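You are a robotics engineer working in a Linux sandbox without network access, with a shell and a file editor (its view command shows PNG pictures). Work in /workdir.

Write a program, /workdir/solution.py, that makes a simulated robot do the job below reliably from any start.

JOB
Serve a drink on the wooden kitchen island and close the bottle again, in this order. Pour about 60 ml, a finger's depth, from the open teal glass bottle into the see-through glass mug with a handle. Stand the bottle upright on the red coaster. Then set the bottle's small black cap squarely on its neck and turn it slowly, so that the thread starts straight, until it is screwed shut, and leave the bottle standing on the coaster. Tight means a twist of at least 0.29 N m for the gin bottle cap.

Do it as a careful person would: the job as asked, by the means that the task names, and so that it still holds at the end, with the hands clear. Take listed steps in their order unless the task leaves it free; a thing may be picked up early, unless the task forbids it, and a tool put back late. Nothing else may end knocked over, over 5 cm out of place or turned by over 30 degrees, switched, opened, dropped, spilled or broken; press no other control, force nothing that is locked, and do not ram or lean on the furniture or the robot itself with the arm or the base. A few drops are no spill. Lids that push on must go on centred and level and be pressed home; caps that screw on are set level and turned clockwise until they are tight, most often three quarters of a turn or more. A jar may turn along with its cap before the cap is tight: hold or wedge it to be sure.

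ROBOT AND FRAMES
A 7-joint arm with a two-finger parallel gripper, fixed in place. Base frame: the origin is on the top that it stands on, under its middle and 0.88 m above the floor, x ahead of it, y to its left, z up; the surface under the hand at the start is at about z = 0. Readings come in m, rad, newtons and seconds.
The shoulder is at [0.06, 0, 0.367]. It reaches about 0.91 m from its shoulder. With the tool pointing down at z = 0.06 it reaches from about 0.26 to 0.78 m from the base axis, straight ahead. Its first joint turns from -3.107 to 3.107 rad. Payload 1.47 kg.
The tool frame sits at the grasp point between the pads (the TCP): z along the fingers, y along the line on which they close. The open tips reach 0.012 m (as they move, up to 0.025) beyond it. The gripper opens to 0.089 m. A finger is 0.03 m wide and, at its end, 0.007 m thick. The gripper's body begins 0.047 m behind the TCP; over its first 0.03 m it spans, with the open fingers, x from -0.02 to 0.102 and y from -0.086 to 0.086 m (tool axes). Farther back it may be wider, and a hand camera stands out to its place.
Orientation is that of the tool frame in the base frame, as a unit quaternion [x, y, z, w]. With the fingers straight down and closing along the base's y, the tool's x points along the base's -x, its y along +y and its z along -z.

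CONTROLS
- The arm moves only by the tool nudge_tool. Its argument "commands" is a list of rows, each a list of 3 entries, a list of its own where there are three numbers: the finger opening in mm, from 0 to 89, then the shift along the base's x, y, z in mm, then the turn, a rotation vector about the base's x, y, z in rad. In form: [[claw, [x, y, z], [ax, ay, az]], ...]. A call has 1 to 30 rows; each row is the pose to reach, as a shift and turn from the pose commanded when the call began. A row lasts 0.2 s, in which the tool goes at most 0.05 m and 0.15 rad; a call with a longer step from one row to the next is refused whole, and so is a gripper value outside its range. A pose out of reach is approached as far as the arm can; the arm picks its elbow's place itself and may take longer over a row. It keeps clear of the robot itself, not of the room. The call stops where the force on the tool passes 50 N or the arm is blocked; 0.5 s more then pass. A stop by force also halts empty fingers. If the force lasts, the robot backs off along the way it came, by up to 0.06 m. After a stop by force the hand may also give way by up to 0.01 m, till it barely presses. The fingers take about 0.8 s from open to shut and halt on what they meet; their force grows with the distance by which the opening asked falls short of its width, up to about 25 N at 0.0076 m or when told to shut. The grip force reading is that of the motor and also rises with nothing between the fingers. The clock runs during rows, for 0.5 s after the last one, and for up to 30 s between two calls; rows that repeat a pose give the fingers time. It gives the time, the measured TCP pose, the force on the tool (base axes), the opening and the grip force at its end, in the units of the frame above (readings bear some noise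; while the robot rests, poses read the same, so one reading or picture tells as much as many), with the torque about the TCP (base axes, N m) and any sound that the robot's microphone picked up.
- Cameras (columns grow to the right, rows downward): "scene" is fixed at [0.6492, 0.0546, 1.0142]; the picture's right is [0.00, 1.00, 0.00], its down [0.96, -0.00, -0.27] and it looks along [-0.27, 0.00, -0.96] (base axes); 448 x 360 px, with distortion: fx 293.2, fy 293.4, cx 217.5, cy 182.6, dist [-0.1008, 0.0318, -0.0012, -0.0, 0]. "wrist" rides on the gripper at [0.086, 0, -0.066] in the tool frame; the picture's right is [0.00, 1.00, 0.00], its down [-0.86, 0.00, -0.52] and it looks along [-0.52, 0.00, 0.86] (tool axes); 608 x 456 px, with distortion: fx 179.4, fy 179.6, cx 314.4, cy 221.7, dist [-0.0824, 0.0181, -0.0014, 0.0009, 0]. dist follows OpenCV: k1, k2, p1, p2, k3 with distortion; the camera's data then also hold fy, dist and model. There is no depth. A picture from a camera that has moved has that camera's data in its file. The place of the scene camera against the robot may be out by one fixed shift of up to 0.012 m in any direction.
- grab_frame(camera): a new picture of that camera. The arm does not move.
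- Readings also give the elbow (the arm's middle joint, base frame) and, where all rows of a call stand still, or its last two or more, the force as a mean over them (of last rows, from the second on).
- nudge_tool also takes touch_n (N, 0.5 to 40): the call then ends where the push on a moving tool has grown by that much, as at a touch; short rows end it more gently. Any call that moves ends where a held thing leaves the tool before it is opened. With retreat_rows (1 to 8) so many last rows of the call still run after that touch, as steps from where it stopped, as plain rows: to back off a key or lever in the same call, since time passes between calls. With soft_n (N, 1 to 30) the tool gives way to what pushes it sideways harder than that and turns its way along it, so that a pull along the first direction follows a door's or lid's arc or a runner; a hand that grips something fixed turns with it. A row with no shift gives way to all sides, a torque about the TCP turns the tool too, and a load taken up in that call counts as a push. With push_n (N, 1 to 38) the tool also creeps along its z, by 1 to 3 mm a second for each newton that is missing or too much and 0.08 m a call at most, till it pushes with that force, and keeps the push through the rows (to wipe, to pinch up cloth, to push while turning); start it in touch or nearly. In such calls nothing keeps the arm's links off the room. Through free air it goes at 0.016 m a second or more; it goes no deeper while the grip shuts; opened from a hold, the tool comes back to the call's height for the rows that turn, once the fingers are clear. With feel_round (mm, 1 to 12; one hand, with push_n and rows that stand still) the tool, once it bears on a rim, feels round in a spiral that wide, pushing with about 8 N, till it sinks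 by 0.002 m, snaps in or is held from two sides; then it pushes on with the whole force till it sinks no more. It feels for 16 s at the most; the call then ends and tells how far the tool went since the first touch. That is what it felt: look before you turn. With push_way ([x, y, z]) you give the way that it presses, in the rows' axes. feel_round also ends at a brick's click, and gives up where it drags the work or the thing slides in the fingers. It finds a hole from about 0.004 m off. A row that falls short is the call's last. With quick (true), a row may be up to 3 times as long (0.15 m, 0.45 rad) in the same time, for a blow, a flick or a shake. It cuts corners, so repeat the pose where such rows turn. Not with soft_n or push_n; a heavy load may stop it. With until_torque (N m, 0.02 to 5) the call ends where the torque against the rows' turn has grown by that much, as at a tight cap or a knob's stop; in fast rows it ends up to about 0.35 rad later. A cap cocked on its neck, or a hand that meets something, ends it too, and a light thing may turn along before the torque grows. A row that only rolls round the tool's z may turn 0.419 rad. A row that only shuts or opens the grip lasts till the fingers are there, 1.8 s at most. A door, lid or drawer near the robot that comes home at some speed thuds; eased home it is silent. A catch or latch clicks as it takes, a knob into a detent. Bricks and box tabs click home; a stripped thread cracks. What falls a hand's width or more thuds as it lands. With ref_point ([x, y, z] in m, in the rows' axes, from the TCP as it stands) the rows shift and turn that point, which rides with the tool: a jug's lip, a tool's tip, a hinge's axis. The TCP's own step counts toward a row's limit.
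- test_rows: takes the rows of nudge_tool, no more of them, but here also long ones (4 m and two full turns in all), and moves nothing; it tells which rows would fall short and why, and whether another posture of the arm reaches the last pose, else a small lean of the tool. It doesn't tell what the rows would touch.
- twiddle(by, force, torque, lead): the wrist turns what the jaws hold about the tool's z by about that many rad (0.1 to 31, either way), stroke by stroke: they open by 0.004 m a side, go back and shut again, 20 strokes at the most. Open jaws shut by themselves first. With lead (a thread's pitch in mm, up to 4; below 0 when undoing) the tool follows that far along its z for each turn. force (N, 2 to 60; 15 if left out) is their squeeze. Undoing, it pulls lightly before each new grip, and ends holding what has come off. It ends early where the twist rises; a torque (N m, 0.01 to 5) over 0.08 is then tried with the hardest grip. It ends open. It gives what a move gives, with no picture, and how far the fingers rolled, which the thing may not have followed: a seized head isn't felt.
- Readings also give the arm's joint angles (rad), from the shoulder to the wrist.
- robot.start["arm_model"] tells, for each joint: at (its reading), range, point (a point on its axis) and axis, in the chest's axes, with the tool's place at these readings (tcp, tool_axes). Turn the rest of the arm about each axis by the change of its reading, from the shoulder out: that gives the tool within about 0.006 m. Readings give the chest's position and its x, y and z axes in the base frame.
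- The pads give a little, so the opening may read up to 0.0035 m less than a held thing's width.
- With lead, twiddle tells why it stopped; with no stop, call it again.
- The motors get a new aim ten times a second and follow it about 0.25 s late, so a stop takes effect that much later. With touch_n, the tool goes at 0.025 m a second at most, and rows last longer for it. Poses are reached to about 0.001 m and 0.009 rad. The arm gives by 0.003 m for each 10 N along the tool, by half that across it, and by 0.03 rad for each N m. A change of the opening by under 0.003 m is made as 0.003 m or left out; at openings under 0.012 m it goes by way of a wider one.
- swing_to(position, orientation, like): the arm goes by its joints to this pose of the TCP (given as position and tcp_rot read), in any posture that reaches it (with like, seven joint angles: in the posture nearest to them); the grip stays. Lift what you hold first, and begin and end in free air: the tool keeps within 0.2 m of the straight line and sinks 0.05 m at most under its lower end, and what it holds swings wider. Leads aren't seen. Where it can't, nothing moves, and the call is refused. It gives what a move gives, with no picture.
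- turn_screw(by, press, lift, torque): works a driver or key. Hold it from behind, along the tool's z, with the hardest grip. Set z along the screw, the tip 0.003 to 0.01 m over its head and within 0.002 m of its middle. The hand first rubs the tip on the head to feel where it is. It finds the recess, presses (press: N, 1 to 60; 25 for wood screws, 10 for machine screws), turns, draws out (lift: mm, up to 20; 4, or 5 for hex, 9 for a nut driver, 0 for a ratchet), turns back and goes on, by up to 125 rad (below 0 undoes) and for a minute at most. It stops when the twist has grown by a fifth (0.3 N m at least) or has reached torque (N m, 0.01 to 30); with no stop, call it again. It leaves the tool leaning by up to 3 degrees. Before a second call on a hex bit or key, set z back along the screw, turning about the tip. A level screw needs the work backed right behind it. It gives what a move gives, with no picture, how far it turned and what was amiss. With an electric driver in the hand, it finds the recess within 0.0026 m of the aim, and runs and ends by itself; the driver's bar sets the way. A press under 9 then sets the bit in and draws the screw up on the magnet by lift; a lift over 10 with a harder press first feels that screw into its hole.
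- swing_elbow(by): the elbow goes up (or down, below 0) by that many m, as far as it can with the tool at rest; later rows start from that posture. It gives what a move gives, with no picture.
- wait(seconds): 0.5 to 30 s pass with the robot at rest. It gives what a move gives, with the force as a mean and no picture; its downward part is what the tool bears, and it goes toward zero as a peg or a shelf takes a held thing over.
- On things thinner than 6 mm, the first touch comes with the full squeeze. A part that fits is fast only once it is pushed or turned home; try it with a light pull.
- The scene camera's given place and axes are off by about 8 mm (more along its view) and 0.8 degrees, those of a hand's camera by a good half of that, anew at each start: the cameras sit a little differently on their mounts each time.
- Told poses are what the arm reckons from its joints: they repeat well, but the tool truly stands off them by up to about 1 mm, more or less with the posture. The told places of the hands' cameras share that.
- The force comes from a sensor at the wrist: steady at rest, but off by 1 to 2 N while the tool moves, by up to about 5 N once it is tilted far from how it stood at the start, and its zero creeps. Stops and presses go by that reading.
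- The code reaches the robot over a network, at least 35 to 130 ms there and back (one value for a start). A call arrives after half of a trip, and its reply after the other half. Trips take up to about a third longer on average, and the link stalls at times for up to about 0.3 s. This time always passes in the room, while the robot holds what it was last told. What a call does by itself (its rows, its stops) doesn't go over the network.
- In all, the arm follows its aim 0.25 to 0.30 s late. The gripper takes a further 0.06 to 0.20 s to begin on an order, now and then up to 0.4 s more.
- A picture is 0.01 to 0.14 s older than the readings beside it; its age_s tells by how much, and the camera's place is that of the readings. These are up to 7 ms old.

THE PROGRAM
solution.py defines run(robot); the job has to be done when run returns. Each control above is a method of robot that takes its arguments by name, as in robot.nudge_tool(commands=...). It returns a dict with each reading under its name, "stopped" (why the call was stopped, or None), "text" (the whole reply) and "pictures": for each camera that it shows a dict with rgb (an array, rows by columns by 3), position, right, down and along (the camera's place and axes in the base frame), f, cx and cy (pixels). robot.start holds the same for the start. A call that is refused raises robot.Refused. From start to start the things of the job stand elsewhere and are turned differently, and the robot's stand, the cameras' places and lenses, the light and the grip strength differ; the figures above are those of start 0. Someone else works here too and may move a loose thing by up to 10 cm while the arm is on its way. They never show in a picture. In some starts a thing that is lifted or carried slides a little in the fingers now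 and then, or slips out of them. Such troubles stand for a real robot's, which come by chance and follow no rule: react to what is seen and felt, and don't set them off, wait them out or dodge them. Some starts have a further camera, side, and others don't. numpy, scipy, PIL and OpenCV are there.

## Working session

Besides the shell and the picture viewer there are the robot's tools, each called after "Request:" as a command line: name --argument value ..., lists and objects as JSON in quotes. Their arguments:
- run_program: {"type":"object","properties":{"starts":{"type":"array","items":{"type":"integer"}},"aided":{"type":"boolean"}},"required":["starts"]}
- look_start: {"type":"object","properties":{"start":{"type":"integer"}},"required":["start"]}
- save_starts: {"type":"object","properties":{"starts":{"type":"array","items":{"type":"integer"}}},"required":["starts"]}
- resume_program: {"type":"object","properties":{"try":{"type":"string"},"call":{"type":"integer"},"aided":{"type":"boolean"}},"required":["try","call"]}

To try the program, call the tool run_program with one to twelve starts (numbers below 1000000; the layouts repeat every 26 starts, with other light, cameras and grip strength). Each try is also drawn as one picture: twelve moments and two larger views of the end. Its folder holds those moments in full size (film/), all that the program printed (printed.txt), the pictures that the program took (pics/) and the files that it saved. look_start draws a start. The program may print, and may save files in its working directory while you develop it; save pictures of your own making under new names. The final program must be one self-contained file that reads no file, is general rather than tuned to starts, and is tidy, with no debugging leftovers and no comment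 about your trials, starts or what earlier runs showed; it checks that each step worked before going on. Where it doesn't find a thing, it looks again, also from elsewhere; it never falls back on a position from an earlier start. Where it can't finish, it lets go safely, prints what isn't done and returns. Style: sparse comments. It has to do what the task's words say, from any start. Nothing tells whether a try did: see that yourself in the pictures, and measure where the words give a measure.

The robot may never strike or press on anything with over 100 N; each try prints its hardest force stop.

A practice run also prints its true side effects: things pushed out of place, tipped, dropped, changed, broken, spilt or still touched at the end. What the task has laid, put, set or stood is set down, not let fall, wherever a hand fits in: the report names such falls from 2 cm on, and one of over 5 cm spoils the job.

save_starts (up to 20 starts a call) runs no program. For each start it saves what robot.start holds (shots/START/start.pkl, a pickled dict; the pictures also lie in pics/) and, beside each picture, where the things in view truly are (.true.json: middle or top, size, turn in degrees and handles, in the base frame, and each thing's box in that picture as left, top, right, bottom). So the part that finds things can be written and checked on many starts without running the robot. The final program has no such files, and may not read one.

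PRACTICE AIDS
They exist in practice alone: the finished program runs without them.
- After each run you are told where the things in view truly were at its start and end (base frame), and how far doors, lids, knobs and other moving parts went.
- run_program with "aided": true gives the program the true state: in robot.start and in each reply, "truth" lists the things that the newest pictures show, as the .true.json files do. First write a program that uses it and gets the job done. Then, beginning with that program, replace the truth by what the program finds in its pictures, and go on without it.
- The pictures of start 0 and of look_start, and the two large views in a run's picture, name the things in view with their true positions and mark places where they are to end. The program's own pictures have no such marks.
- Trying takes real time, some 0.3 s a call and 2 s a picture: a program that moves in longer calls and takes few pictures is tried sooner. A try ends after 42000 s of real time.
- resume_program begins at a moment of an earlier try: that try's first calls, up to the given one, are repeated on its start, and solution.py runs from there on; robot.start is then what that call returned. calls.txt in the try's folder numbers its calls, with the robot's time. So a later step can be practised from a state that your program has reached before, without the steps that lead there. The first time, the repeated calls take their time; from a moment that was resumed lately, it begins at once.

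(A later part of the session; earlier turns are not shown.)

Request:
run_program --starts '[12,41,46,49,30,45,32,42,43,47,36,39]' --aided true

```text
start 12: the program ran to its end; ended at 151 s after 122 calls; force stops 0; side effects: none; picture: runs/019_start12/film.png
truly, at the start (base frame, m): gin bottle middle [0.506, 0.106, 0.122], turned -26.0 degrees; glass mug middle [0.357, 0.08, 0.05], turned 145.0 degrees; coaster middle [0.504, -0.05, 0.003], turned 92.0 degrees
truly, at the end (base frame, m): gin bottle middle [0.499, -0.049, 0.127], turned -52.0 degrees; glass mug middle [0.357, 0.08, 0.05], turned 145.0 degrees; coaster middle [0.504, -0.05, 0.003], turned 92.0 degrees; gin bottle cap middle [0.499, -0.049, 0.243], turned -7.0 degrees
truly, parts that move: blender speed dial turns from 0 (shut) to 120 (open) degrees: 0 at the start, 0 to 0 on the way, 0 at the end; mixer whisk turns from 0 (shut) to 360 (open) degrees: -0 at the start, -0 to -0 on the way, -0 at the end

start 41: the program ran to its end; ended at 104 s after 112 calls; force stops 0; side effects: none; picture: runs/019_start41/film.png
truly, at the start (base frame, m): gin bottle middle [0.492, -0.399, 0.122], turned 76.0 degrees; glass mug middle [0.206, -0.062, 0.05], turned -66.0 degrees; coaster middle [0.29, -0.205, 0.003], turned -49.0 degrees; blender lid middle [-0.106, -0.53, 0.3], turned 135.0 degrees; blender jug middle [-0.124, -0.513, 0.203], turned 135.0 degrees; milk jug middle [0.034, -0.263, 0.065], turned 45.0 degrees; strawberry middle [0.184, -0.384, 0.015], turned -150.0 degrees; strawberry middle [0.152, -0.379, 0.016], turned -23.0 degrees; cream jug middle [0.26, -0.504, 0.045], turned 45.0 degrees; strawberry middle [0.122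, -0.398, 0.017], turned -58.0 degrees; strawberry middle [0.153, -0.428, 0.016], turned -65.0 degrees; strawberry middle [0.13, -0.327, 0.015], turned -48.0 degrees; strawberry middle [0.098, -0.366, 0.017], turned -44.0 degrees; punnet middle [0.141, -0.382, 0.015], turned -45.0 degrees
truly, at the end (base frame, m): gin bottle middle [0.492, -0.399, 0.122], turned 76.0 degrees; glass mug middle [0.206, -0.062, 0.05], turned -66.0 degrees; coaster middle [0.29, -0.205, 0.003], turned -49.0 degrees; gin bottle cap middle [0.53, -0.488, 0.012], turned -45.0 degrees

start 46: the program ran to its end; ended at 133 s after 131 calls; force stops 0; side effects: gin bottle broken; spilled 144 ml or g; something was spilt; picture: runs/019_start46/film.png
truly, at the start (base frame, m): gin bottle middle [0.584, -0.629, 0.122], turned 135.0 degrees; glass mug middle [0.157, -0.181, 0.05], turned 13.0 degrees; coaster middle [0.371, -0.264, 0.003], turned 77.0 degrees
truly, at the end (base frame, m): gin bottle middle [10.686, 4.547, -60.885], turned -46.0 degrees; glass mug middle [0.157, -0.181, 0.05], turned 13.0 degrees; coaster middle [0.371, -0.264, 0.003], turned 77.0 degrees; gin bottle cap middle [0.566, -0.523, 0.012], turned -45.0 degrees
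truly, parts that move: mixer whisk turns from 0 (shut) to 360 (open) degrees: -0 at the start, -0 to -0 on the way, -0 at the end; waffle iron switch turns from -7 (shut) to 7 (open) degrees: -7 at the start, -7 to -7 on the way, -7 at the end; waffle iron lid turns from 0 (shut) to 95 (open) degrees: -0 at the start, -0 to -0 on the way, -0 at the end; mixer head turns from 0 (shut) to 52 (open) degrees: -0 at the start, -0 to -0 on the way, -0 at the end

start 49: the program ran to its end; ended at 166 s after 126 calls; force stops 0; side effects: none; picture: runs/019_start49/film.png
truly, at the start (base frame, m): gin bottle middle [0.487, 0.417, 0.122], turned 128.0 degrees; glass mug middle [0.22, 0.189, 0.05], turned -124.0 degrees; coaster middle [0.27, 0.356, 0.003], turned -140.0 degrees; cream jug middle [0.504, 0.26, 0.045], turned 135.0 degrees; strawberry middle [0.384, 0.184, 0.015], turned -60.0 degrees; strawberry middle [0.379, 0.152, 0.016], turned 67.0 degrees; strawberry middle [0.428, 0.153, 0.016], turned 25.0 degrees; strawberry middle [0.398, 0.122, 0.017], turned 32.0 degrees; punnet middle [0.382, 0.141, 0.015], turned 45.0 degrees; strawberry middle [0.327, 0.13, 0.015], turned 42.0 degrees; strawberry middle [0.366, 0.098, 0.017], turned 46.0 degrees; blender lid middle [0.53, -0.106, 0.3], turned -135.0 degrees; milk jug middle [0.263, 0.034, 0.065], turned 135.0 degrees; mixer head middle [0.764, 0.141, 0.247], turned to -0.0 degrees (shut 0.0, open 52.0); teaspoon middle [0.58, 0.325, 0.004], turned 130.0 degrees; blender jug middle [0.513, -0.124, 0.203], turned -135.0 degrees
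truly, at the end (base frame, m): gin bottle middle [0.279, 0.364, 0.128], turned 116.0 degrees; glass mug middle [0.22, 0.189, 0.05], turned -124.0 degrees; coaster middle [0.27, 0.356, 0.003], turned -140.0 degrees; gin bottle cap middle [0.279, 0.364, 0.244], turned 53.0 degrees
truly, parts that move: mixer head turns from 0 (shut) to 52 (open) degrees: -0 at the start, -0 to -0 on the way, -0 at the end; mixer whisk turns from 0 (shut) to 360 (open) degrees: -0 at the start, -0 to -0 on the way, -0 at the end

start 30: the program ran to its end; ended at 147 s after 99 calls; force stops 0; side effects: none; picture: runs/019_start30/film.png
truly, at the start (base frame, m): gin bottle middle [0.643, -0.053, 0.122], turned -87.0 degrees; glass mug middle [0.273, 0.06, 0.05], turned 94.0 degrees; coaster middle [0.662, 0.082, 0.003], turned 124.0 degrees; blender lid middle [0.35, -0.45, 0.3], turned 180.0 degrees; blender jug middle [0.325, -0.45, 0.203], turned -180.0 degrees; blender rotor middle [0.35, -0.45, 0.127], turned to -0.0 degrees (shut 0.0, open 360.0); blender speed dial middle [0.35, -0.362, 0.048], turned to 0.0 degrees (shut 0.0, open 120.0); jug blender middle [0.35, -0.45, 0.067], turned 180.0 degrees; mixer head middle [0.69, -0.441, 0.247], turned to -0.0 degrees (shut 0.0, open 52.0); milk jug middle [0.26, -0.162, 0.065], turned 90.0 degrees; strawberry middle [0.417, -0.195, 0.017], turned -13.0 degrees; strawberry middle [0.378, -0.189, 0.017], turned 1.0 degrees; strawberry middle [0.461, -0.194, 0.016], turned -20.0 degrees; strawberry middle [0.425, -0.161, 0.016], turned 22.0 degrees; punnet middle [0.42, -0.17, 0.015], turned 0.0 degrees; strawberry middle [0.373, -0.139, 0.015], turned -3.0 degrees
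truly, at the end (base frame, m): gin bottle middle [0.665, 0.074, 0.127], turned -151.0 degrees; glass mug middle [0.273, 0.06, 0.05], turned 94.0 degrees; coaster middle [0.663, 0.082, 0.003], turned 121.0 degrees; gin bottle cap middle [0.665, 0.074, 0.24], turned -53.0 degrees; cream jug middle [0.59, -0.173, 0.045], turned 90.0 degrees; teaspoon middle [0.69, -0.18, 0.004], turned 85.0 degrees; fork middle [0.745, -0.2, 0.002], turned 92.0 degrees; strawberry middle [0.452, -0.141, 0.015], turned -105.0 degrees; batter jug middle [0.85, -0.203, 0.055], turned 90.0 degrees
truly, parts that move: blender rotor turns from 0 (shut) to 360 (open) degrees: -0 at the start, -0 to -0 on the way, -0 at the end; blender speed dial turns from 0 (shut) to 120 (open) degrees: 0 at the start, 0 to 0 on the way, 0 at the end; mixer head turns from 0 (shut) to 52 (open) degrees: -0 at the start, -0 to -0 on the way, -0 at the end; mixer whisk turns from 0 (shut) to 360 (open) degrees: -0 at the start, -0 to -0 on the way, -0 at the end

start 45: the program ran to its end; ended at 151 s after 122 calls; force stops 0; side effects: none; picture: runs/019_start45/film.png
truly, at the start (base frame, m): gin bottle middle [0.637, 0.037, 0.122], turned -63.0 degrees; glass mug middle [0.305, 0.102, 0.05], turned -27.0 degrees; coaster middle [0.369, -0.049, 0.003], turned 97.0 degrees
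truly, at the end (base frame, m): gin bottle middle [0.372, -0.043, 0.127], turned -114.0 degrees; glass mug middle [0.305, 0.102, 0.05], turned -27.0 degrees; coaster middle [0.369, -0.049, 0.003], turned 97.0 degrees; gin bottle cap middle [0.372, -0.043, 0.243], turned -11.0 degrees
truly, parts that move: mixer whisk turns from 0 (shut) to 360 (open) degrees: -0 at the start, -0 to -0 on the way, -0 at the end; blender speed dial turns from 0 (shut) to 120 (open) degrees: 0 at the start, 0 to 0 on the way, 0 at the end

start 32: the program ran to its end; ended at 711 s after 579 calls; force stops 0; side effects: none; picture: runs/019_start32/film.png
truly, at the start (base frame, m): gin bottle middle [0.64, 0.114, 0.122], turned -98.0 degrees; glass mug middle [0.203, 0.097, 0.05], turned -160.0 degrees; coaster middle [0.466, 0.059, 0.003], turned 114.0 degrees; strawberry middle [0.402, -0.141, 0.015], turned -105.0 degrees; cream jug middle [0.54, -0.173, 0.045], turned 90.0 degrees; strawberry middle [0.375, -0.161, 0.016], turned 22.0 degrees; strawberry middle [0.323, -0.139, 0.015], turned -3.0 degrees; strawberry middle [0.411, -0.194, 0.016], turned -20.0 degrees; strawberry middle [0.367, -0.195, 0.017], turned -13.0 degrees; punnet middle [0.37, -0.17, 0.015], turned 0.0 degrees; milk jug middle [0.21, -0.162, 0.065], turned 90.0 degrees; strawberry middle [0.328, -0.189, 0.017], turned 1.0 degrees; blender lid middle [0.3, -0.45, 0.3], turned 180.0 degrees
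truly, at the end (base frame, m): gin bottle middle [0.472, 0.066, 0.127], turned -124.0 degrees; glass mug middle [0.203, 0.097, 0.05], turned -160.0 degrees; coaster middle [0.467, 0.059, 0.003], turned 114.0 degrees; gin bottle cap middle [0.472, 0.066, 0.243], turned 36.0 degrees
truly, parts that move: mixer whisk turns from 0 (shut) to 360 (open) degrees: -0 at the start, -0 to -0 on the way, -0 at the end

start 42: the program ran to its end; ended at 217 s after 160 calls; force stops 0; side effects: none; picture: runs/019_start42/film.png
truly, at the start (base frame, m): gin bottle middle [0.69, 0.111, 0.122], turned -90.0 degrees; glass mug middle [0.241, 0.063, 0.05], turned -150.0 degrees; coaster middle [0.638, -0.025, 0.003], turned -66.0 degrees
truly, at the end (base frame, m): gin bottle middle [0.64, -0.026, 0.127], turned -113.0 degrees; glass mug middle [0.241, 0.063, 0.05], turned -150.0 degrees; coaster middle [0.638, -0.025, 0.003], turned -66.0 degrees; gin bottle cap middle [0.64, -0.026, 0.243], turned 49.0 degrees
truly, parts that move: mixer whisk turns from 0 (shut) to 360 (open) degrees: -0 at the start, -0 to -0 on the way, -0 at the end; mixer head turns from 0 (shut) to 52 (open) degrees: -0 at the start, -0 to -0 on the way, -0 at the end

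start 43: the program ran to its end; ended at 729 s after 576 calls; force stops 0; side effects: none; picture: runs/019_start43/film.png
truly, at the start (base frame, m): gin bottle middle [0.636, 0.017, 0.122], turned -73.0 degrees; glass mug middle [0.251, 0.049, 0.05], turned 142.0 degrees; coaster middle [0.408, -0.034, 0.003], turned 116.0 degrees; strawberry middle [0.402, -0.141, 0.015], turned -105.0 degrees; strawberry middle [0.375, -0.161, 0.016], turned 22.0 degrees; strawberry middle [0.323, -0.139, 0.015], turned -3.0 degrees; cream jug middle [0.54, -0.173, 0.045], turned 90.0 degrees; milk jug middle [0.21, -0.162, 0.065], turned 90.0 degrees; strawberry middle [0.411, -0.194, 0.016], turned -20.0 degrees; strawberry middle [0.367, -0.195, 0.017], turned -13.0 degrees; punnet middle [0.37, -0.17, 0.015], turned 0.0 degrees; strawberry middle [0.328, -0.189, 0.017], turned 1.0 degrees; blender lid middle [0.3, -0.45, 0.3], turned 180.0 degrees
truly, at the end (base frame, m): gin bottle middle [0.407, -0.036, 0.127], turned -123.0 degrees; glass mug middle [0.251, 0.049, 0.05], turned 142.0 degrees; coaster middle [0.408, -0.035, 0.003], turned 116.0 degrees; gin bottle cap middle [0.489, 0.003, 0.012], turned -151.0 degrees; cream jug middle [0.54, -0.173, 0.045], turned 90.0 degrees; strawberry middle [0.402, -0.141, 0.015], turned -105.0 degrees; strawberry middle [0.375, -0.161, 0.016], turned 22.0 degrees; strawberry middle [0.411, -0.194, 0.016], turned -20.0 degrees; strawberry middle [0.323, -0.139, 0.015], turned -3.0 degrees; punnet middle [0.37, -0.17, 0.015], turned 0.0 degrees; strawberry middle [0.367, -0.195, 0.017], turned -13.0 degrees; teaspoon middle [0.64, -0.18, 0.004], turned 85.0 degrees; strawberry middle [0.328, -0.189, 0.017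], turned 1.0 degrees; milk jug middle [0.21, -0.162, 0.065], turned 90.0 degrees
truly, parts that move: mixer whisk turns from 0 (shut) to 360 (open) degrees: -0 at the start, -0 to -0 on the way, -0 at the end; blender speed dial turns from 0 (shut) to 120 (open) degrees: 0 at the start, 0 to 0 on the way, 0 at the end; waffle iron switch turns from -7 (shut) to 7 (open) degrees: -7 at the start, -7 to -7 on the way, -7 at the end

start 47: the program ran to its end; ended at 132 s after 107 calls; force stops 0; side effects: none; picture: runs/019_start47/film.png
truly, at the start (base frame, m): gin bottle middle [0.765, 0.114, 0.122], turned 91.0 degrees; glass mug middle [0.236, -0.018, 0.05], turned -110.0 degrees; coaster middle [0.54, -0.038, 0.003], turned -68.0 degrees
truly, at the end (base frame, m): gin bottle middle [0.541, -0.045, 0.128], turned 54.0 degrees; glass mug middle [0.236, -0.018, 0.05], turned -110.0 degrees; coaster middle [0.54, -0.038, 0.003], turned -68.0 degrees
truly, parts that move: mixer whisk turns from 0 (shut) to 360 (open) degrees: -0 at the start, -0 to -0 on the way, -0 at the end

start 36: the program ran to its end; ended at 154 s after 123 calls; force stops 0; side effects: none; picture: runs/019_start36/film.png
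truly, at the start (base frame, m): gin bottle middle [0.623, 0.081, 0.122], turned -81.0 degrees; glass mug middle [0.25, 0.036, 0.05], turned 52.0 degrees; coaster middle [0.5, -0.02, 0.003], turned 0.0 degrees; milk jug middle [0.26, -0.162, 0.065], turned 90.0 degrees; strawberry middle [0.373, -0.139, 0.015], turned -3.0 degrees; strawberry middle [0.452, -0.141, 0.015], turned -105.0 degrees; strawberry middle [0.425, -0.161, 0.016], turned 22.0 degrees; punnet middle [0.42, -0.17, 0.015], turned 0.0 degrees; strawberry middle [0.378, -0.189, 0.017], turned 1.0 degrees; strawberry middle [0.417, -0.195, 0.017], turned -13.0 degrees
truly, at the end (base frame, m): gin bottle middle [0.5, -0.026, 0.127], turned -102.0 degrees; glass mug middle [0.25, 0.036, 0.05], turned 52.0 degrees; coaster middle [0.5, -0.02, 0.003], turned 0.0 degrees; gin bottle cap middle [0.5, -0.026, 0.243], turned -6.0 degrees
truly, parts that move: blender speed dial turns from 0 (shut) to 120 (open) degrees: 0 at the start, 0 to 0 on the way, 0 at the end; mixer whisk turns from 0 (shut) to 360 (open) degrees: -0 at the start, -0 to -0 on the way, -0 at the end; mixer head turns from 0 (shut) to 52 (open) degrees: -0 at the start, -0 to -0 on the way, -0 at the end

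start 39: the program ran to its end; ended at 223 s after 178 calls; force stops 0; side effects: gin bottle tipped; picture: runs/019_start39/film.png
truly, at the start (base frame, m): gin bottle middle [0.649, -0.017, 0.122], turned -136.0 degrees; glass mug middle [0.305, 0.098, 0.05], turned 158.0 degrees; coaster middle [0.51, -0.014, 0.003], turned -178.0 degrees
truly, at the end (base frame, m): gin bottle middle [0.726, 0.077, 0.042], turned 134.0 degrees; glass mug middle [0.305, 0.098, 0.05], turned 158.0 degrees; coaster middle [0.511, -0.013, 0.003], turned -179.0 degrees; gin bottle cap middle [0.809, 0.156, 0.042], turned 134.0 degrees
truly, parts that move: mixer whisk turns from 0 (shut) to 360 (open) degrees: -0 at the start, -0 to -0 on the way, -0 at the end; blender speed dial turns from 0 (shut) to 120 (open) degrees: 0 at the start, 0 to 0 on the way, 0 at the end
```

```bash
cd /workdir; for r in runs/019*; do echo "## $r"; grep -h 'Trouble\|Not done\|Traceback\|Error' $r/printed.txt | uniq -c; done; grep -h 'grab keys' runs/019_start12/printed.txt; grep -c drift runs/019*/printed.txt | tr '\n' ' '; grep -h drift runs/019_start12/printed.txt | head
```

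```text
## runs/019_start12
      1 Trouble: the cap is not on the neck
      7 Trouble: there is no free way for the arm
      1 Not done: set the cap on; screw the cap shut
## runs/019_start30
## runs/019_start32
      1 Trouble: the arm fell short of a move
      3 Trouble: the cap did not go over the neck
      1 Trouble in letting go: the arm fell short of a move
      1 Trouble: the fingers did not get round the cap
      1 Trouble: the arm fell short of a move
      1 Trouble: the cap is not on the neck
      1 Trouble: there is no free way for the arm
      1 Not done: set the cap on; screw the cap shut
## runs/019_start36
      1 Trouble: the cap is not on the neck
      7 Trouble: there is no free way for the arm
      1 Not done: set the cap on; screw the cap shut
## runs/019_start39
      1 Trouble: the bottle is not where it was
      1 Trouble: the cap was not felt
      6 Trouble: the bottle is not to be seen
      1 Not done: screw the cap shut
## runs/019_start41
      8 Trouble: the mug is not to be seen
      1 Not done: pour the drink; stand the bottle on the coaster; set the cap on; screw the cap shut
## runs/019_start42
      1 Trouble: the cap is not on the neck
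      7 Trouble: the cap is not where it was
      1 Not done: set the cap on; screw the cap shut
## runs/019_start43
      4 Trouble: the arm fell short of a move
      2 Trouble: the cap did not go over the neck
      1 Trouble: the arm fell short of a move
      1 Trouble: the cap did not go over the neck
      1 Not done: set the cap on; screw the cap shut
## runs/019_start45
      1 Trouble: the cap is not on the neck
      7 Trouble: there is no free way for the arm
      1 Not done: set the cap on; screw the cap shut
## runs/019_start46
      1 Trouble: the bottle slid in the fingers
      1 Trouble in letting go: the arm fell short of a move
      7 Trouble: the bottle is not to be seen
      1 Not done: pour the drink; stand the bottle on the coaster; set the cap on; screw the cap shut
## runs/019_start47
      1 Trouble: the arm fell short of a move
      7 Trouble: there is no free way for the arm
      1 Not done: set the cap on; screw the cap shut
## runs/019_start49
      1 Trouble: it found no way there; nothing moved
      1 Trouble: the bottle is not where it was
      1 Trouble: the cap is not on the neck
      5 Trouble: there is no free way for the arm
      1 Not done: set the cap on; screw the cap shut
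grab keys ['stopped', 'text', 'taken', 'truth', 'pictures']
runs/019_start12/printed.txt:0 runs/019_start30/printed.txt:0 runs/019_start32/printed.txt:0 runs/019_start36/printed.txt:0 runs/019_start39/printed.txt:0 runs/019_start41/printed.txt:0 runs/019_start42/printed.txt:0 runs/019_start43/printed.txt:0 runs/019_start45/printed.txt:0 runs/019_start46/printed.txt:0 runs/019_start47/printed.txt:0 runs/019_start49/printed.txt:0 
```

```bash
cd /workdir && grep -v '^$' runs/019_start46/printed.txt | head -75 | sed 's/ T \[[^]]*\]//' | cut -c1-250
```

```text
== survey
grab keys ['stopped', 'text', 'taken', 'truth', 'pictures']
 #3 swing 6.3 [0.4451, -0.1253, 0.4] F [0.7, -0.7, 0.6] w 0.0887 g 0.0 q [0.02, -0.04, 0.11, 2.04, -0.78, 1.63, 2.19]  B[0.584, -0.629, 0.122] y135.0 t0 M[0.157, -0.181, 0.05] y13.0 t0 C[0.371, -0.264, 0.003] y77.0 t0 
 #5 swing 8.3 [0.5983, -0.2835, 0.3995] F [0.7, -0.5, 0.5] w 0.0887 g 0.1 q [-0.18, 0.5, 0.01, 1.37, -0.89, 1.51, 1.9]  
  > survey coaster [ 0.3715 -0.2654] 0.68 [0.87 0.49] err [ 0.5 -1.4] 0.1s fit 0.37 [ 3.6  1.9 -6.8]
  > survey coaster [ 0.3375 -0.2462] 0.86 [0.86] err [-33.5  17.8] 0.0s fit 0.37 [ 3.6  1.9 -6.8]
  > survey bottle [ 0.5837 -0.6366] 0.70 [0.74 0.64 0.72] err [-0.3 -7.6] 0.4s fit 0.37 [ 3.6  1.9 -6.8]
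  > survey cap [ 0.5645 -0.5284] 0.65 [0.68 0.6  0.67]  0.2s fit 0.37 [ 3.6  1.9 -6.8]
  > survey mug [ 0.1408 -0.185 ] 0.49 [0.56 0.29 0.64] err [-1.6 -0.6] 0.2s fit 0.37 [ 3.6  1.9 -6.8]
== take_bottle
 #8 swing 11.8 [0.5718, -0.4669, 0.3603] F [1.6, -0.9, 1.4] w 0.0887 g 0.0 q [-0.42, 0.53, -0.06, 1.79, -1.94, 1.16, 2.41]  K[0.566, -0.523, 0.012] y-45.0 t0 
  > <genexpr> bottle [ 0.5857 -0.6375] 0.75 [0.75] err [ 1.7 -8.5] 0.1s fit 0.37 [ 3.6  1.9 -6.8]
  > <genexpr> mug [ 0.1393 -0.1823] 0.71 [0.71] err [-3.1  2.1] 0.0s fit 0.37 [ 3.6  1.9 -6.8]
 #10 nudge 14.2 [0.5735, -0.4684, 0.1182] F [1.4, -0.8, 1.7] w 0.0887 g 0.0 q [-0.39, 1.11, -0.08, 1.54, -1.99, 1.29, 2.73]  
  > take_bottle bottle [ 0.5827 -0.6333] 0.55 [0.55] err [-1.3 -4.3] 0.1s fit 0.48 [ 3.6  1.5 -6.4]
 #12 nudge 15.7 [0.5774, -0.5523, 0.1168] F [1.5, -0.9, 1.3] w 0.0887 g 0.0 q [-0.52, 1.23, -0.1, 1.28, -2.06, 1.15, 2.65]  
  > take_bottle bottle [ 0.5842 -0.6308] 0.50 [0.5] err [ 0.2 -1.8] 0.1s fit 0.48 [ 3.1  1.4 -5.8]
 #14 nudge 16.9 [0.5805, -0.5767, 0.1186] F [1.5, -1.2, 1.5] w 0.0887 g 0.1 q [-0.56, 1.28, -0.11, 1.18, -2.07, 1.11, 2.62]  
 #15 nudge 17.7 [0.5792, -0.5758, 0.1177] F [1.4, -1.0, 1.5] w 0.0887 g 0.2 q [-0.56, 1.28, -0.11, 1.19, -2.07, 1.11, 2.62]  
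 #16 nudge 18.6 [0.5808, -0.5759, 0.1187] F [1.3, -0.7, 1.7] w 0.0887 g 0.0 q [-0.56, 1.28, -0.11, 1.18, -2.06, 1.1, 2.61]  
 #17 nudge 19.5 [0.5807, -0.5758, 0.1175] F [1.7, -0.9, 1.2] w 0.0887 g 0.0 q [-0.56, 1.28, -0.11, 1.18, -2.07, 1.11, 2.62]  
 #18 nudge 22.4 [0.5833, -0.6304, 0.1176] F [1.8, -0.9, 1.3] w 0.0887 g 0.1 q [-0.65, 1.44, -0.11, 0.87, -2.06, 0.99, 2.51]  
 #19 nudge 24.4 [0.5831, -0.6307, 0.1181] F [1.62, -0.81, 1.74] w 0.0815 g 27.2 q [-0.65, 1.44, -0.11, 0.87, -2.06, 0.99, 2.51]  
  > ring [97.8 -0.   0.8]
 #21 nudge 27.1 [0.5853, -0.6316, 0.1388] F [1.7, -0.9, -5.2] w 0.0815 g 27.6 q [-0.64, 1.38, -0.12, 0.93, -2.06, 0.98, 2.5]  B[0.586, -0.63, 0.142] y135.0 t0 in[3, -1, -2] 
  > ring [97.8 -0.   1.6]
== pour
 #23 nudge 29.4 [0.585, -0.6313, 0.2691] F [1.7, -0.8, -5.2] w 0.0809 g 28.0 q [-0.64, 1.04, -0.11, 1.17, -2.04, 0.93, 2.42]  B[0.586, -0.638, 0.209] y139.0 t5 
 #24 nudge 36.5 [0.2831, -0.1454, 0.2421] F [1.1, -0.9, -6.5] w 0.0809 g 28.2 q [-0.45, 0.73, 0.12, 1.78, -0.28, 2.19, 2.22]  B[0.284, -0.1, 0.201] y29.0 t48 
 #25 nudge 37.5 [0.2617, -0.111, 0.2405] F [1.0, -0.7, -6.4] w 0.0809 g 27.2 q [-0.47, 0.68, 0.12, 1.9, -0.15, 2.14, 2.24]  B[0.268, -0.063, 0.202] y20.0 t51 
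  > pour mug [ 0.1407 -0.1826] 0.50 [0.33 0.66] err [-1.7  1.8] 0.1s fit 0.48 [ 3.1  1.4 -5.8]
  > ring [85.8  0.   2.8]
 #29 nudge 40.0 [0.2288, -0.1103, 0.2396] F [0.7, -0.3, -6.2] w 0.0809 g 28.1 q [-0.69, 0.61, -0.05, 2.03, 0.14, 2.08, 2.28]  B[0.261, -0.074, 0.201] y-15.0 t52 
 #30 nudge 41.7 [0.2287, -0.1104, 0.1649] F [0.7, 0.1, -6.3] w 0.0809 g 27.9 q [-0.7, 0.8, -0.04, 1.97, 0.14, 1.94, 2.26]  B[0.261, -0.075, 0.127] y-15.0 t52 
  > pour mug [ 0.1385 -0.1792] 0.29 [0.16 0.42] err [-3.9  5.2] 0.1s fit 0.48 [ 3.1  1.4 -5.8]
  > ring [64.6  0.   6.3]
Trouble: the bottle slid in the fingers
== let_go
 #34 nudge 44.5 [0.228, -0.1098, 0.2706] F [1.0, 0.0, -0.1] w 0.0519 g 2.4 q [-0.67, 0.53, -0.08, 2.05, 0.14, 2.14, 2.27]  B[0.324, 0.002, 0.096] y-8.0 t26 stopped in row 6: the held thing left the tool; the commanded pose is 
Trouble in letting go: the arm fell short of a move
== survey
 #35 nudge 45.8 [0.2277, -0.1096, 0.3602] F [0.8, -0.3, 0.1] w 0.0 g 22.0 q [-0.65, 0.34, -0.1, 2.03, 0.15, 2.34, 2.31]  B[10.686, 4.547, -60.885] y-46.0 t93 
 #36 swing 47.7 [0.4454, -0.125, 0.4003] F [1.0, -0.9, 0.7] w 0.0 g 22.2 q [-0.16, -0.04, 0.29, 2.04, -0.76, 1.62, 2.18]  
 #38 swing 49.4 [0.5984, -0.2835, 0.3998] F [0.9, -0.7, 0.3] w 0.0 g 22.0 q [-0.18, 0.5, 0.01, 1.36, -0.89, 1.52, 1.91]  
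  > survey coaster [ 0.3713 -0.2656] 0.84 [0.8  0.87] err [ 0.3 -1.6] 0.1s fit 0.48 [ 3.1  1.4 -5.8]
  > survey coaster [ 0.3727 -0.2656] 0.86 [0.86] err [ 1.7 -1.6] 0.0s fit 0.48 [ 3.1  1.4 -5.8]
  > survey bottle [ 0.0679 -0.3105] 0.27 [0.04 0.32 0.44] err [-10618.1  -4857.5] 0.4s fit 0.48 [ 3.1  1.4 -5.8]
 #41 swing 51.8 [0.4427, -0.2671, 0.3994] F [0.8, -1.0, 0.5] w 0.0 g 21.8 q [-0.21, -0.04, -0.0, 2.07, -0.92, 1.38, 2.01]  
  > survey coaster [ 0.3713 -0.2652] 0.72 [0.8  0.86 0.47] err [ 0.3 -1.2] 0.1s fit 0.48 [ 3.1  1.4 -5.8]
  > survey coaster [ 0.3706 -0.2659] 0.84 [0.84] err [-0.4 -1.9] 0.0s fit 0.48 [ 3.1  1.4 -5.8]
  > survey bottle [ 0.0671 -0.3097] 0.22 [0.06 0.32 0.12 0.4 ] err [-10618.9  -4856.7] 0.5s fit 0.48 [ 3.1  1.4 -5.8]
 #44 swing 54.6 [0.6108, -0.4113, 0.3999] F [0.8, -0.7, 0.4] w 0.0 g 22.1 q [-0.32, 0.7, -0.09, 1.09, -0.86, 1.38, 1.7]  
  > survey coaster [ 0.3727 -0.2662] 0.74 [0.87 0.47 0.88] err [ 1.7 -2.2] 0.1s fit 0.48 [ 3.1  1.4 -5.8]
  > survey coaster [ 0.371  -0.2645] 0.86 [0.86] err [ 0.  -0.5] 0.0s fit 0.48 [ 3.1  1.4 -5.8]
  > survey bottle [ 0.0695 -0.3105] 0.22 [0.32 0.1  0.09 0.39] err [-10616.5  -4857.5] 0.5s fit 0.48 [ 3.1  1.4 -5.8]
Trouble: the bottle is not to be seen
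== let_go
 #47 nudge 57.3 [0.6108, -0.4108, 0.4001] F [0.76, -0.7, 0.39] w 0.0887 g 0.1 q [-0.32, 0.69, -0.09, 1.1, -0.86, 1.38, 1.7]  
== survey
 #50 swing 59.7 [0.4507, -0.1191, 0.3999] F [0.9, -0.8, 0.4] w 0.0887 g 0.0 q [0.0, -0.02, 0.14, 2.02, -0.77, 1.63, 2.2]  
 #52 swing 62.4 [0.6041, -0.2775, 0.3997] F [0.7, -0.6, 0.6] w 0.0887 g 0.1 q [-0.15, 0.52, -0.01, 1.34, -0.88, 1.52, 1.9]  
  > survey coaster [ 0.371  -0.2659] 0.68 [0.86 0.5 ] err [ 0.  -1.9] 0.1s fit 0.48 [ 3.1  1.4 -5.8]
  > survey coaster [ 0.3727 -0.2662] 0.86 [0.86] err [ 1.7 -2.2] 0.0s fit 0.48 [ 3.1  1.4 -5.8]
  > survey bottle [ 0.3115 -0.3291] 0.21 [0.23 0.31 0.08] err [-10374.5  -4876.1] 0.4s fit 0.48 [ 3.1  1.4 -5.8]
 #55 swing 64.9 [0.4489, -0.26, 0.3995] F [1.0, -0.6, 0.3] w 0.0887 g 0.1 q [-0.31, -0.02, 0.12, 2.06, -0.91, 1.39, 2.02]  
  > survey coaster [ 0.371  -0.2659] 0.75 [0.86 0.5  0.88] err [ 0.  -1.9] 0.1s fit 0.48 [ 3.1  1.4 -5.8]
  > survey coaster [ 0.3717 -0.2665] 0.84 [0.84] err [ 0.7 -2.5] 0.0s fit 0.48 [ 3.1  1.4 -5.8]
  > survey bottle [ 0.3083 -0.3291] 0.18 [0.23 0.28 0.14 0.09] err [-10377.7  -4876.1] 0.5s fit 0.48 [ 3.1  1.4 -5.8]
 #58 swing 68.0 [0.6166, -0.4043, 0.3999] F [0.8, -0.6, 0.8] w 0.0887 g 0.2 q [-0.33, 0.72, -0.05, 1.06, -0.88, 1.41, 1.7]  
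  > survey coaster [ 0.3726 -0.2667] 0.51 [0.51 0.88 0.14] err [ 1.6 -2.7] 0.1s fit 0.48 [ 3.1  1.4 -5.8]
  > survey coaster [ 0.3702 -0.2656] 0.86 [0.86] err [-0.8 -1.6] 0.0s fit 0.48 [ 3.1  1.4 -5.8]
  > survey bottle [ 0.2942 -0.3616] 0.20 [0.27 0.38 0.14 0.01] err [-10391.8  -4908.6] 0.5s fit 0.48 [ 3.1  1.4 -5.8]
Trouble: the bottle is not to be seen
== let_go
 #61 nudge 70.8 [0.6159, -0.4049, 0.4] F [0.88, -0.68, 0.55] w 0.0887 g 0.0 q [-0.33, 0.71, -0.05, 1.06, -0.88, 1.41, 1.7]  
```

```bash
cd /workdir && f(){ sed 's/ T \[[^]]*\]//; s/ fit .*//' | cut -c1-230; }; for s in 12 42 39; do echo "#### $s"; grep -m1 -B3 -A14 '== screw_cap' runs/019_start$s/printed.txt | f; done; echo "#### 47";  grep -m1 -A12 '== take_cap' runs/019_start47/printed.txt | f
```

```text
#### 12
 #63 nudge 87.0 [0.5008, -0.0488, 0.2546] F [-0.1, -0.2, 0.9] w 0.034 g 23.4 q [-0.02, -0.11, -0.09, 2.46, -0.01, 0.59, 0.01]  K[0.498, -0.049, 0.244] y-7.0 t4 in[-5, 1, 10] stopped in row 9: the force on the tool changed by as mu
 #64 nudge 88.5 [0.5008, -0.0488, 0.2546] F [-0.25, -0.09, 0.46] w 0.0551 g 0.1 q [-0.02, -0.11, -0.09, 2.46, -0.01, 0.59, 0.01]  K[0.499, -0.049, 0.243] y-7.0 t0 in[-4, 0, 11] 
 #65 nudge 89.7 [0.5002, -0.049, 0.2946] F [0.2, 0.1, 0.4] w 0.0551 g 0.1 q [-0.02, -0.18, -0.08, 2.39, -0.03, 0.73, 0.03]  
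== screw_cap
 #66 nudge 90.7 [0.4992, -0.0487, 0.2996] F [0.1, -0.1, 0.0] w 0.0551 g 0.1 q [-0.02, -0.06, -0.09, 2.19, -0.0, 1.02, 0.01]  
  > screw_cap bottle [ 0.4626 -0.0456] 0.35 [0.35] err [-36.4   3.4] 0.1s
 #68 nudge 93.0 [0.4996, -0.0487, 0.3001] F [0.1, 0.1, 0.6] w 0.0551 g 0.1 q [0.04, -0.05, -0.16, 2.18, -0.0, 1.02, -2.7]  
 #69 nudge 94.0 [0.4626, -0.0455, 0.2848] F [-0.1, 0.0, 0.0] w 0.0551 g 0.0 q [0.04, -0.16, -0.15, 2.34, -0.04, 0.96, -2.68]  
 #70 nudge 94.8 [0.4622, -0.0453, 0.2567] F [-0.3, -0.4, 0.3] w 0.0551 g 0.0 q [0.04, -0.12, -0.16, 2.39, -0.02, 0.87, -2.69]  
 #71 nudge 96.4 [0.462, -0.0453, 0.2567] F [-0.23, -0.09, 0.45] w 0.0 g 18.4 q [0.04, -0.12, -0.16, 2.39, -0.02, 0.87, -2.69]  
Trouble: the cap is not on the neck
== let_go
 #72 nudge 98.4 [0.462, -0.0453, 0.2566] F [-0.2, -0.08, 0.46] w 0.0888 g 0.2 q [0.04, -0.12, -0.16, 2.39, -0.02, 0.87, -2.69]  
 #73 nudge 99.6 [0.4622, -0.0461, 0.3607] F [-0.1, 0.2, -0.1] w 0.0888 g 0.0 q [0.05, -0.24, -0.15, 2.2, -0.03, 1.18, -2.68]  
== survey
 #74 swing 105.9 [0.3999, 0.24, 0.3998] F [0.2, -0.3, 0.2] w 0.0888 g 0.2 q [0.84, 0.07, 0.2, 1.91, -0.74, 1.72, 2.25]  
 #76 swing 107.8 [0.6208, 0.2397, 0.4001] F [0.0, 0.0, -0.1] w 0.0888 g 0.1 q [0.68, 0.58, 0.06, 1.24, -0.89, 1.62, 1.93]  
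  > survey bottle [ 0.4929 -0.0501] 0.71 [0.72 0.8  0.6 ] err [-6.1 -1.1] 0.4s
#### 42
 #71 nudge 93.5 [0.6401, -0.0262, 0.2589] F [0.5, -0.1, 0.8] w 0.034 g 28.2 q [-0.18, 0.24, 0.13, 2.08, -0.07, 0.47, 0.06]  B[0.639, -0.026, 0.128] y-113.0 t0 K[0.638, -0.026, 0.244] y49.0 t1 in[-7, 0, 13] stopped in row 7: the fo
 #72 nudge 95.0 [0.6411, -0.0257, 0.2588] F [0.41, -0.22, 0.7] w 0.0551 g 0.0 q [-0.17, 0.24, 0.13, 2.08, -0.08, 0.47, 0.06]  B[0.64, -0.026, 0.127] y-113.0 t0 K[0.64, -0.026, 0.243] y49.0 t0 in[-6, 0, 14] 
 #73 nudge 96.3 [0.64, -0.0255, 0.2992] F [0.2, -0.3, 1.1] w 0.0551 g 0.1 q [-0.18, 0.18, 0.14, 2.03, -0.04, 0.58, 0.03]  
== screw_cap
 #74 nudge 97.5 [0.6404, -0.0259, 0.2995] F [-0.2, 0.2, -0.1] w 0.0551 g 0.0 q [-0.15, 0.4, 0.13, 1.6, -0.06, 1.15, 0.04]  
  > screw_cap bottle [ 0.6044 -0.0244] 0.37 [0.37] err [-35.6   1.6] 0.1s
 #76 nudge 100.0 [0.6406, -0.0263, 0.3] F [0.2, 0.0, 0.0] w 0.0551 g 0.0 q [-0.46, 0.44, 0.52, 1.59, -0.25, 1.17, -2.58]  
 #77 nudge 100.8 [0.604, -0.0248, 0.2841] F [-0.3, 0.1, -0.1] w 0.0551 g 0.0 q [-0.52, 0.32, 0.54, 1.81, -0.18, 1.05, -2.61]  
 #78 nudge 101.7 [0.6042, -0.0244, 0.2855] F [-0.3, 0.3, -0.2] w 0.0551 g 0.1 q [-0.52, 0.33, 0.54, 1.79, -0.19, 1.07, -2.61]  
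 #79 nudge 102.5 [0.6053, -0.0237, 0.2569] F [-0.2, 0.1, -0.5] w 0.0551 g 0.2 q [-0.51, 0.36, 0.52, 1.83, -0.21, 1.0, -2.59]  
 #80 nudge 103.3 [0.6043, -0.025, 0.2566] F [-0.2, 0.0, -0.2] w 0.0551 g 0.0 q [-0.51, 0.36, 0.52, 1.84, -0.21, 1.0, -2.59]  
 #81 nudge 104.9 [0.6043, -0.025, 0.2566] F [-0.26, 0.15, -0.09] w 0.0 g 22.9 q [-0.52, 0.36, 0.52, 1.84, -0.21, 1.0, -2.6]  
Trouble: the cap is not on the neck
== let_go
 #82 nudge 106.7 [0.6043, -0.0249, 0.2566] F [-0.26, 0.14, -0.08] w 0.0888 g 0.0 q [-0.52, 0.36, 0.52, 1.84, -0.21, 1.0, -2.6]  
 #83 nudge 107.9 [0.6039, -0.025, 0.3603] F [-0.6, -0.2, -0.4] w 0.0888 g 0.0 q [-0.52, 0.26, 0.55, 1.66, -0.14, 1.26, -2.64]  
== survey
 #84 swing 114.2 [0.407, 0.2702, 0.3995] F [0.9, -0.3, 0.7] w 0.0888 g 0.1 q [0.89, 0.18, 0.18, 1.77, -0.74, 1.77, 2.27]  
#### 39
 #66 nudge 91.7 [0.5174, -0.009, 0.2591] F [0.3, -0.4, 0.3] w 0.0339 g 24.2 q [0.03, -0.08, -0.05, 2.4, -0.01, 0.62, 0.01]  B[0.516, -0.009, 0.127] y-158.0 t0 K[0.516, -0.009, 0.243] y-3.0 t0 in[-5, 0, 15] stopped in row 7: the fo
 #67 nudge 93.1 [0.5174, -0.0091, 0.2591] F [0.02, -0.41, -0.03] w 0.0551 g 0.1 q [0.03, -0.08, -0.05, 2.4, -0.01, 0.62, 0.01]  
 #68 nudge 94.4 [0.5171, -0.0088, 0.299] F [0.1, -0.5, -0.1] w 0.0551 g 0.0 q [0.03, -0.14, -0.04, 2.34, -0.01, 0.74, 0.02]  
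== screw_cap
 #69 nudge 95.5 [0.5159, -0.0091, 0.3003] F [0.1, -0.1, -0.1] w 0.0551 g 0.0 q [0.03, -0.01, -0.05, 2.13, 0.0, 1.02, 0.01]  
  > screw_cap bottle [ 0.48   -0.0082] 0.23 [0.23] err [-36.    0.8] 0.1s
Trouble: the bottle is not where it was
== let_go
 #71 nudge 97.1 [0.5161, -0.0087, 0.3002] F [0.1, -0.02, 0.03] w 0.0887 g 0.0 q [0.03, -0.01, -0.05, 2.13, 0.0, 1.02, 0.01]  
 #72 nudge 98.2 [0.5163, -0.0088, 0.3604] F [0.0, -0.1, 0.1] w 0.0887 g 0.0 q [0.03, -0.06, -0.04, 2.01, -0.0, 1.19, 0.01]  
== survey
 #73 swing 101.5 [0.3998, 0.2319, 0.3997] F [0.7, 2.0, -0.7] w 0.0887 g 0.1 q [0.86, 0.04, 0.17, 1.94, -0.74, 1.7, 2.24]  
 #75 swing 103.3 [0.6203, 0.2313, 0.399] F [0.3, 2.2, -0.7] w 0.0887 g 0.1 q [0.69, 0.55, 0.03, 1.28, -0.88, 1.6, 1.93]  
  > survey bottle [ 0.5231 -0.0111] 0.44 [0.55 0.46 0.32] err [ 7.1 -2.1] 0.4s
  > survey mug [0.3218 0.0858] 0.75 [0.81 0.53 0.91] err [ 2.9 -6.6] 0.2s
== screw_cap
 #78 swing 107.3 [0.5229, -0.0111, 0.3001] F [0.2, 0.1, 0.4] w 0.0887 g 0.1 q [0.02, 0.0, -0.04, 2.12, 0.0, 1.02, 0.0]  
  > screw_cap bottle [0.5343 0.0087] 0.26 [0.26] err [18.3 17.7] 0.1s
#### 47
== take_cap
 #42 nudge 54.4 [0.5105, 0.1264, 0.3596] F [-0.2, 0.3, 0.0] w 0.0887 g 0.2 q [0.81, 0.56, -0.03, 1.74, -1.12, 2.0, 2.4]  
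  > take_cap cap [0.7667 0.0242] 0.71 [0.71] err [-3.3 -5.8] 0.0s
 #44 swing 57.7 [0.7071, 0.0218, 0.3602] F [-0.1, 0.0, -0.5] w 0.0887 g 0.1 q [0.06, 0.45, -0.01, 1.4, -0.05, 1.1, 0.29]  
 #45 nudge 58.8 [0.7665, 0.0243, 0.3094] F [0.2, -0.1, -0.4] w 0.0887 g 0.0 q [0.05, 0.73, -0.01, 1.11, -0.04, 1.12, 0.28]  
  > take_cap cap [0.7697 0.0292] 0.64 [0.64] err [-0.3 -0.8] 0.0s
 #47 nudge 61.4 [0.7698, 0.0295, 0.0905] F [-0.1, 0.2, -0.3] w 0.0887 g 0.0 q [0.07, 1.01, -0.02, 1.25, -0.06, 0.69, 0.32]  
  > take_cap cap [0.7705 0.0304] 0.52 [0.52] err [0.5 0.4] 0.0s
 #49 nudge 63.1 [0.7714, 0.0302, 0.0565] F [-0.1, 0.2, -0.1] w 0.0887 g 0.0 q [0.07, 1.09, -0.03, 1.22, -0.06, 0.64, 0.32]  
 #50 nudge 64.7 [0.7692, 0.0307, 0.0531] F [-0.2, 0.1, -0.2] w 0.0887 g 0.1 q [0.07, 1.09, -0.03, 1.23, -0.06, 0.63, 0.32]  
 #51 nudge 65.5 [0.77, 0.0306, 0.0551] F [-0.2, 0.1, -0.3] w 0.0887 g 0.1 q [0.06, 1.09, -0.02, 1.22, -0.05, 0.65, 0.31]  
 #52 nudge 67.5 [0.7707, 0.03, 0.0279] F [-0.2, 0.2, -0.3] w 0.0887 g 0.2 q [0.07, 1.15, -0.03, 1.18, -0.06, 0.61, 0.32]  
  > g cap [0.7696 0.0304] 0.46 [0.52] err [-0.4  0.4] 0.0s
```

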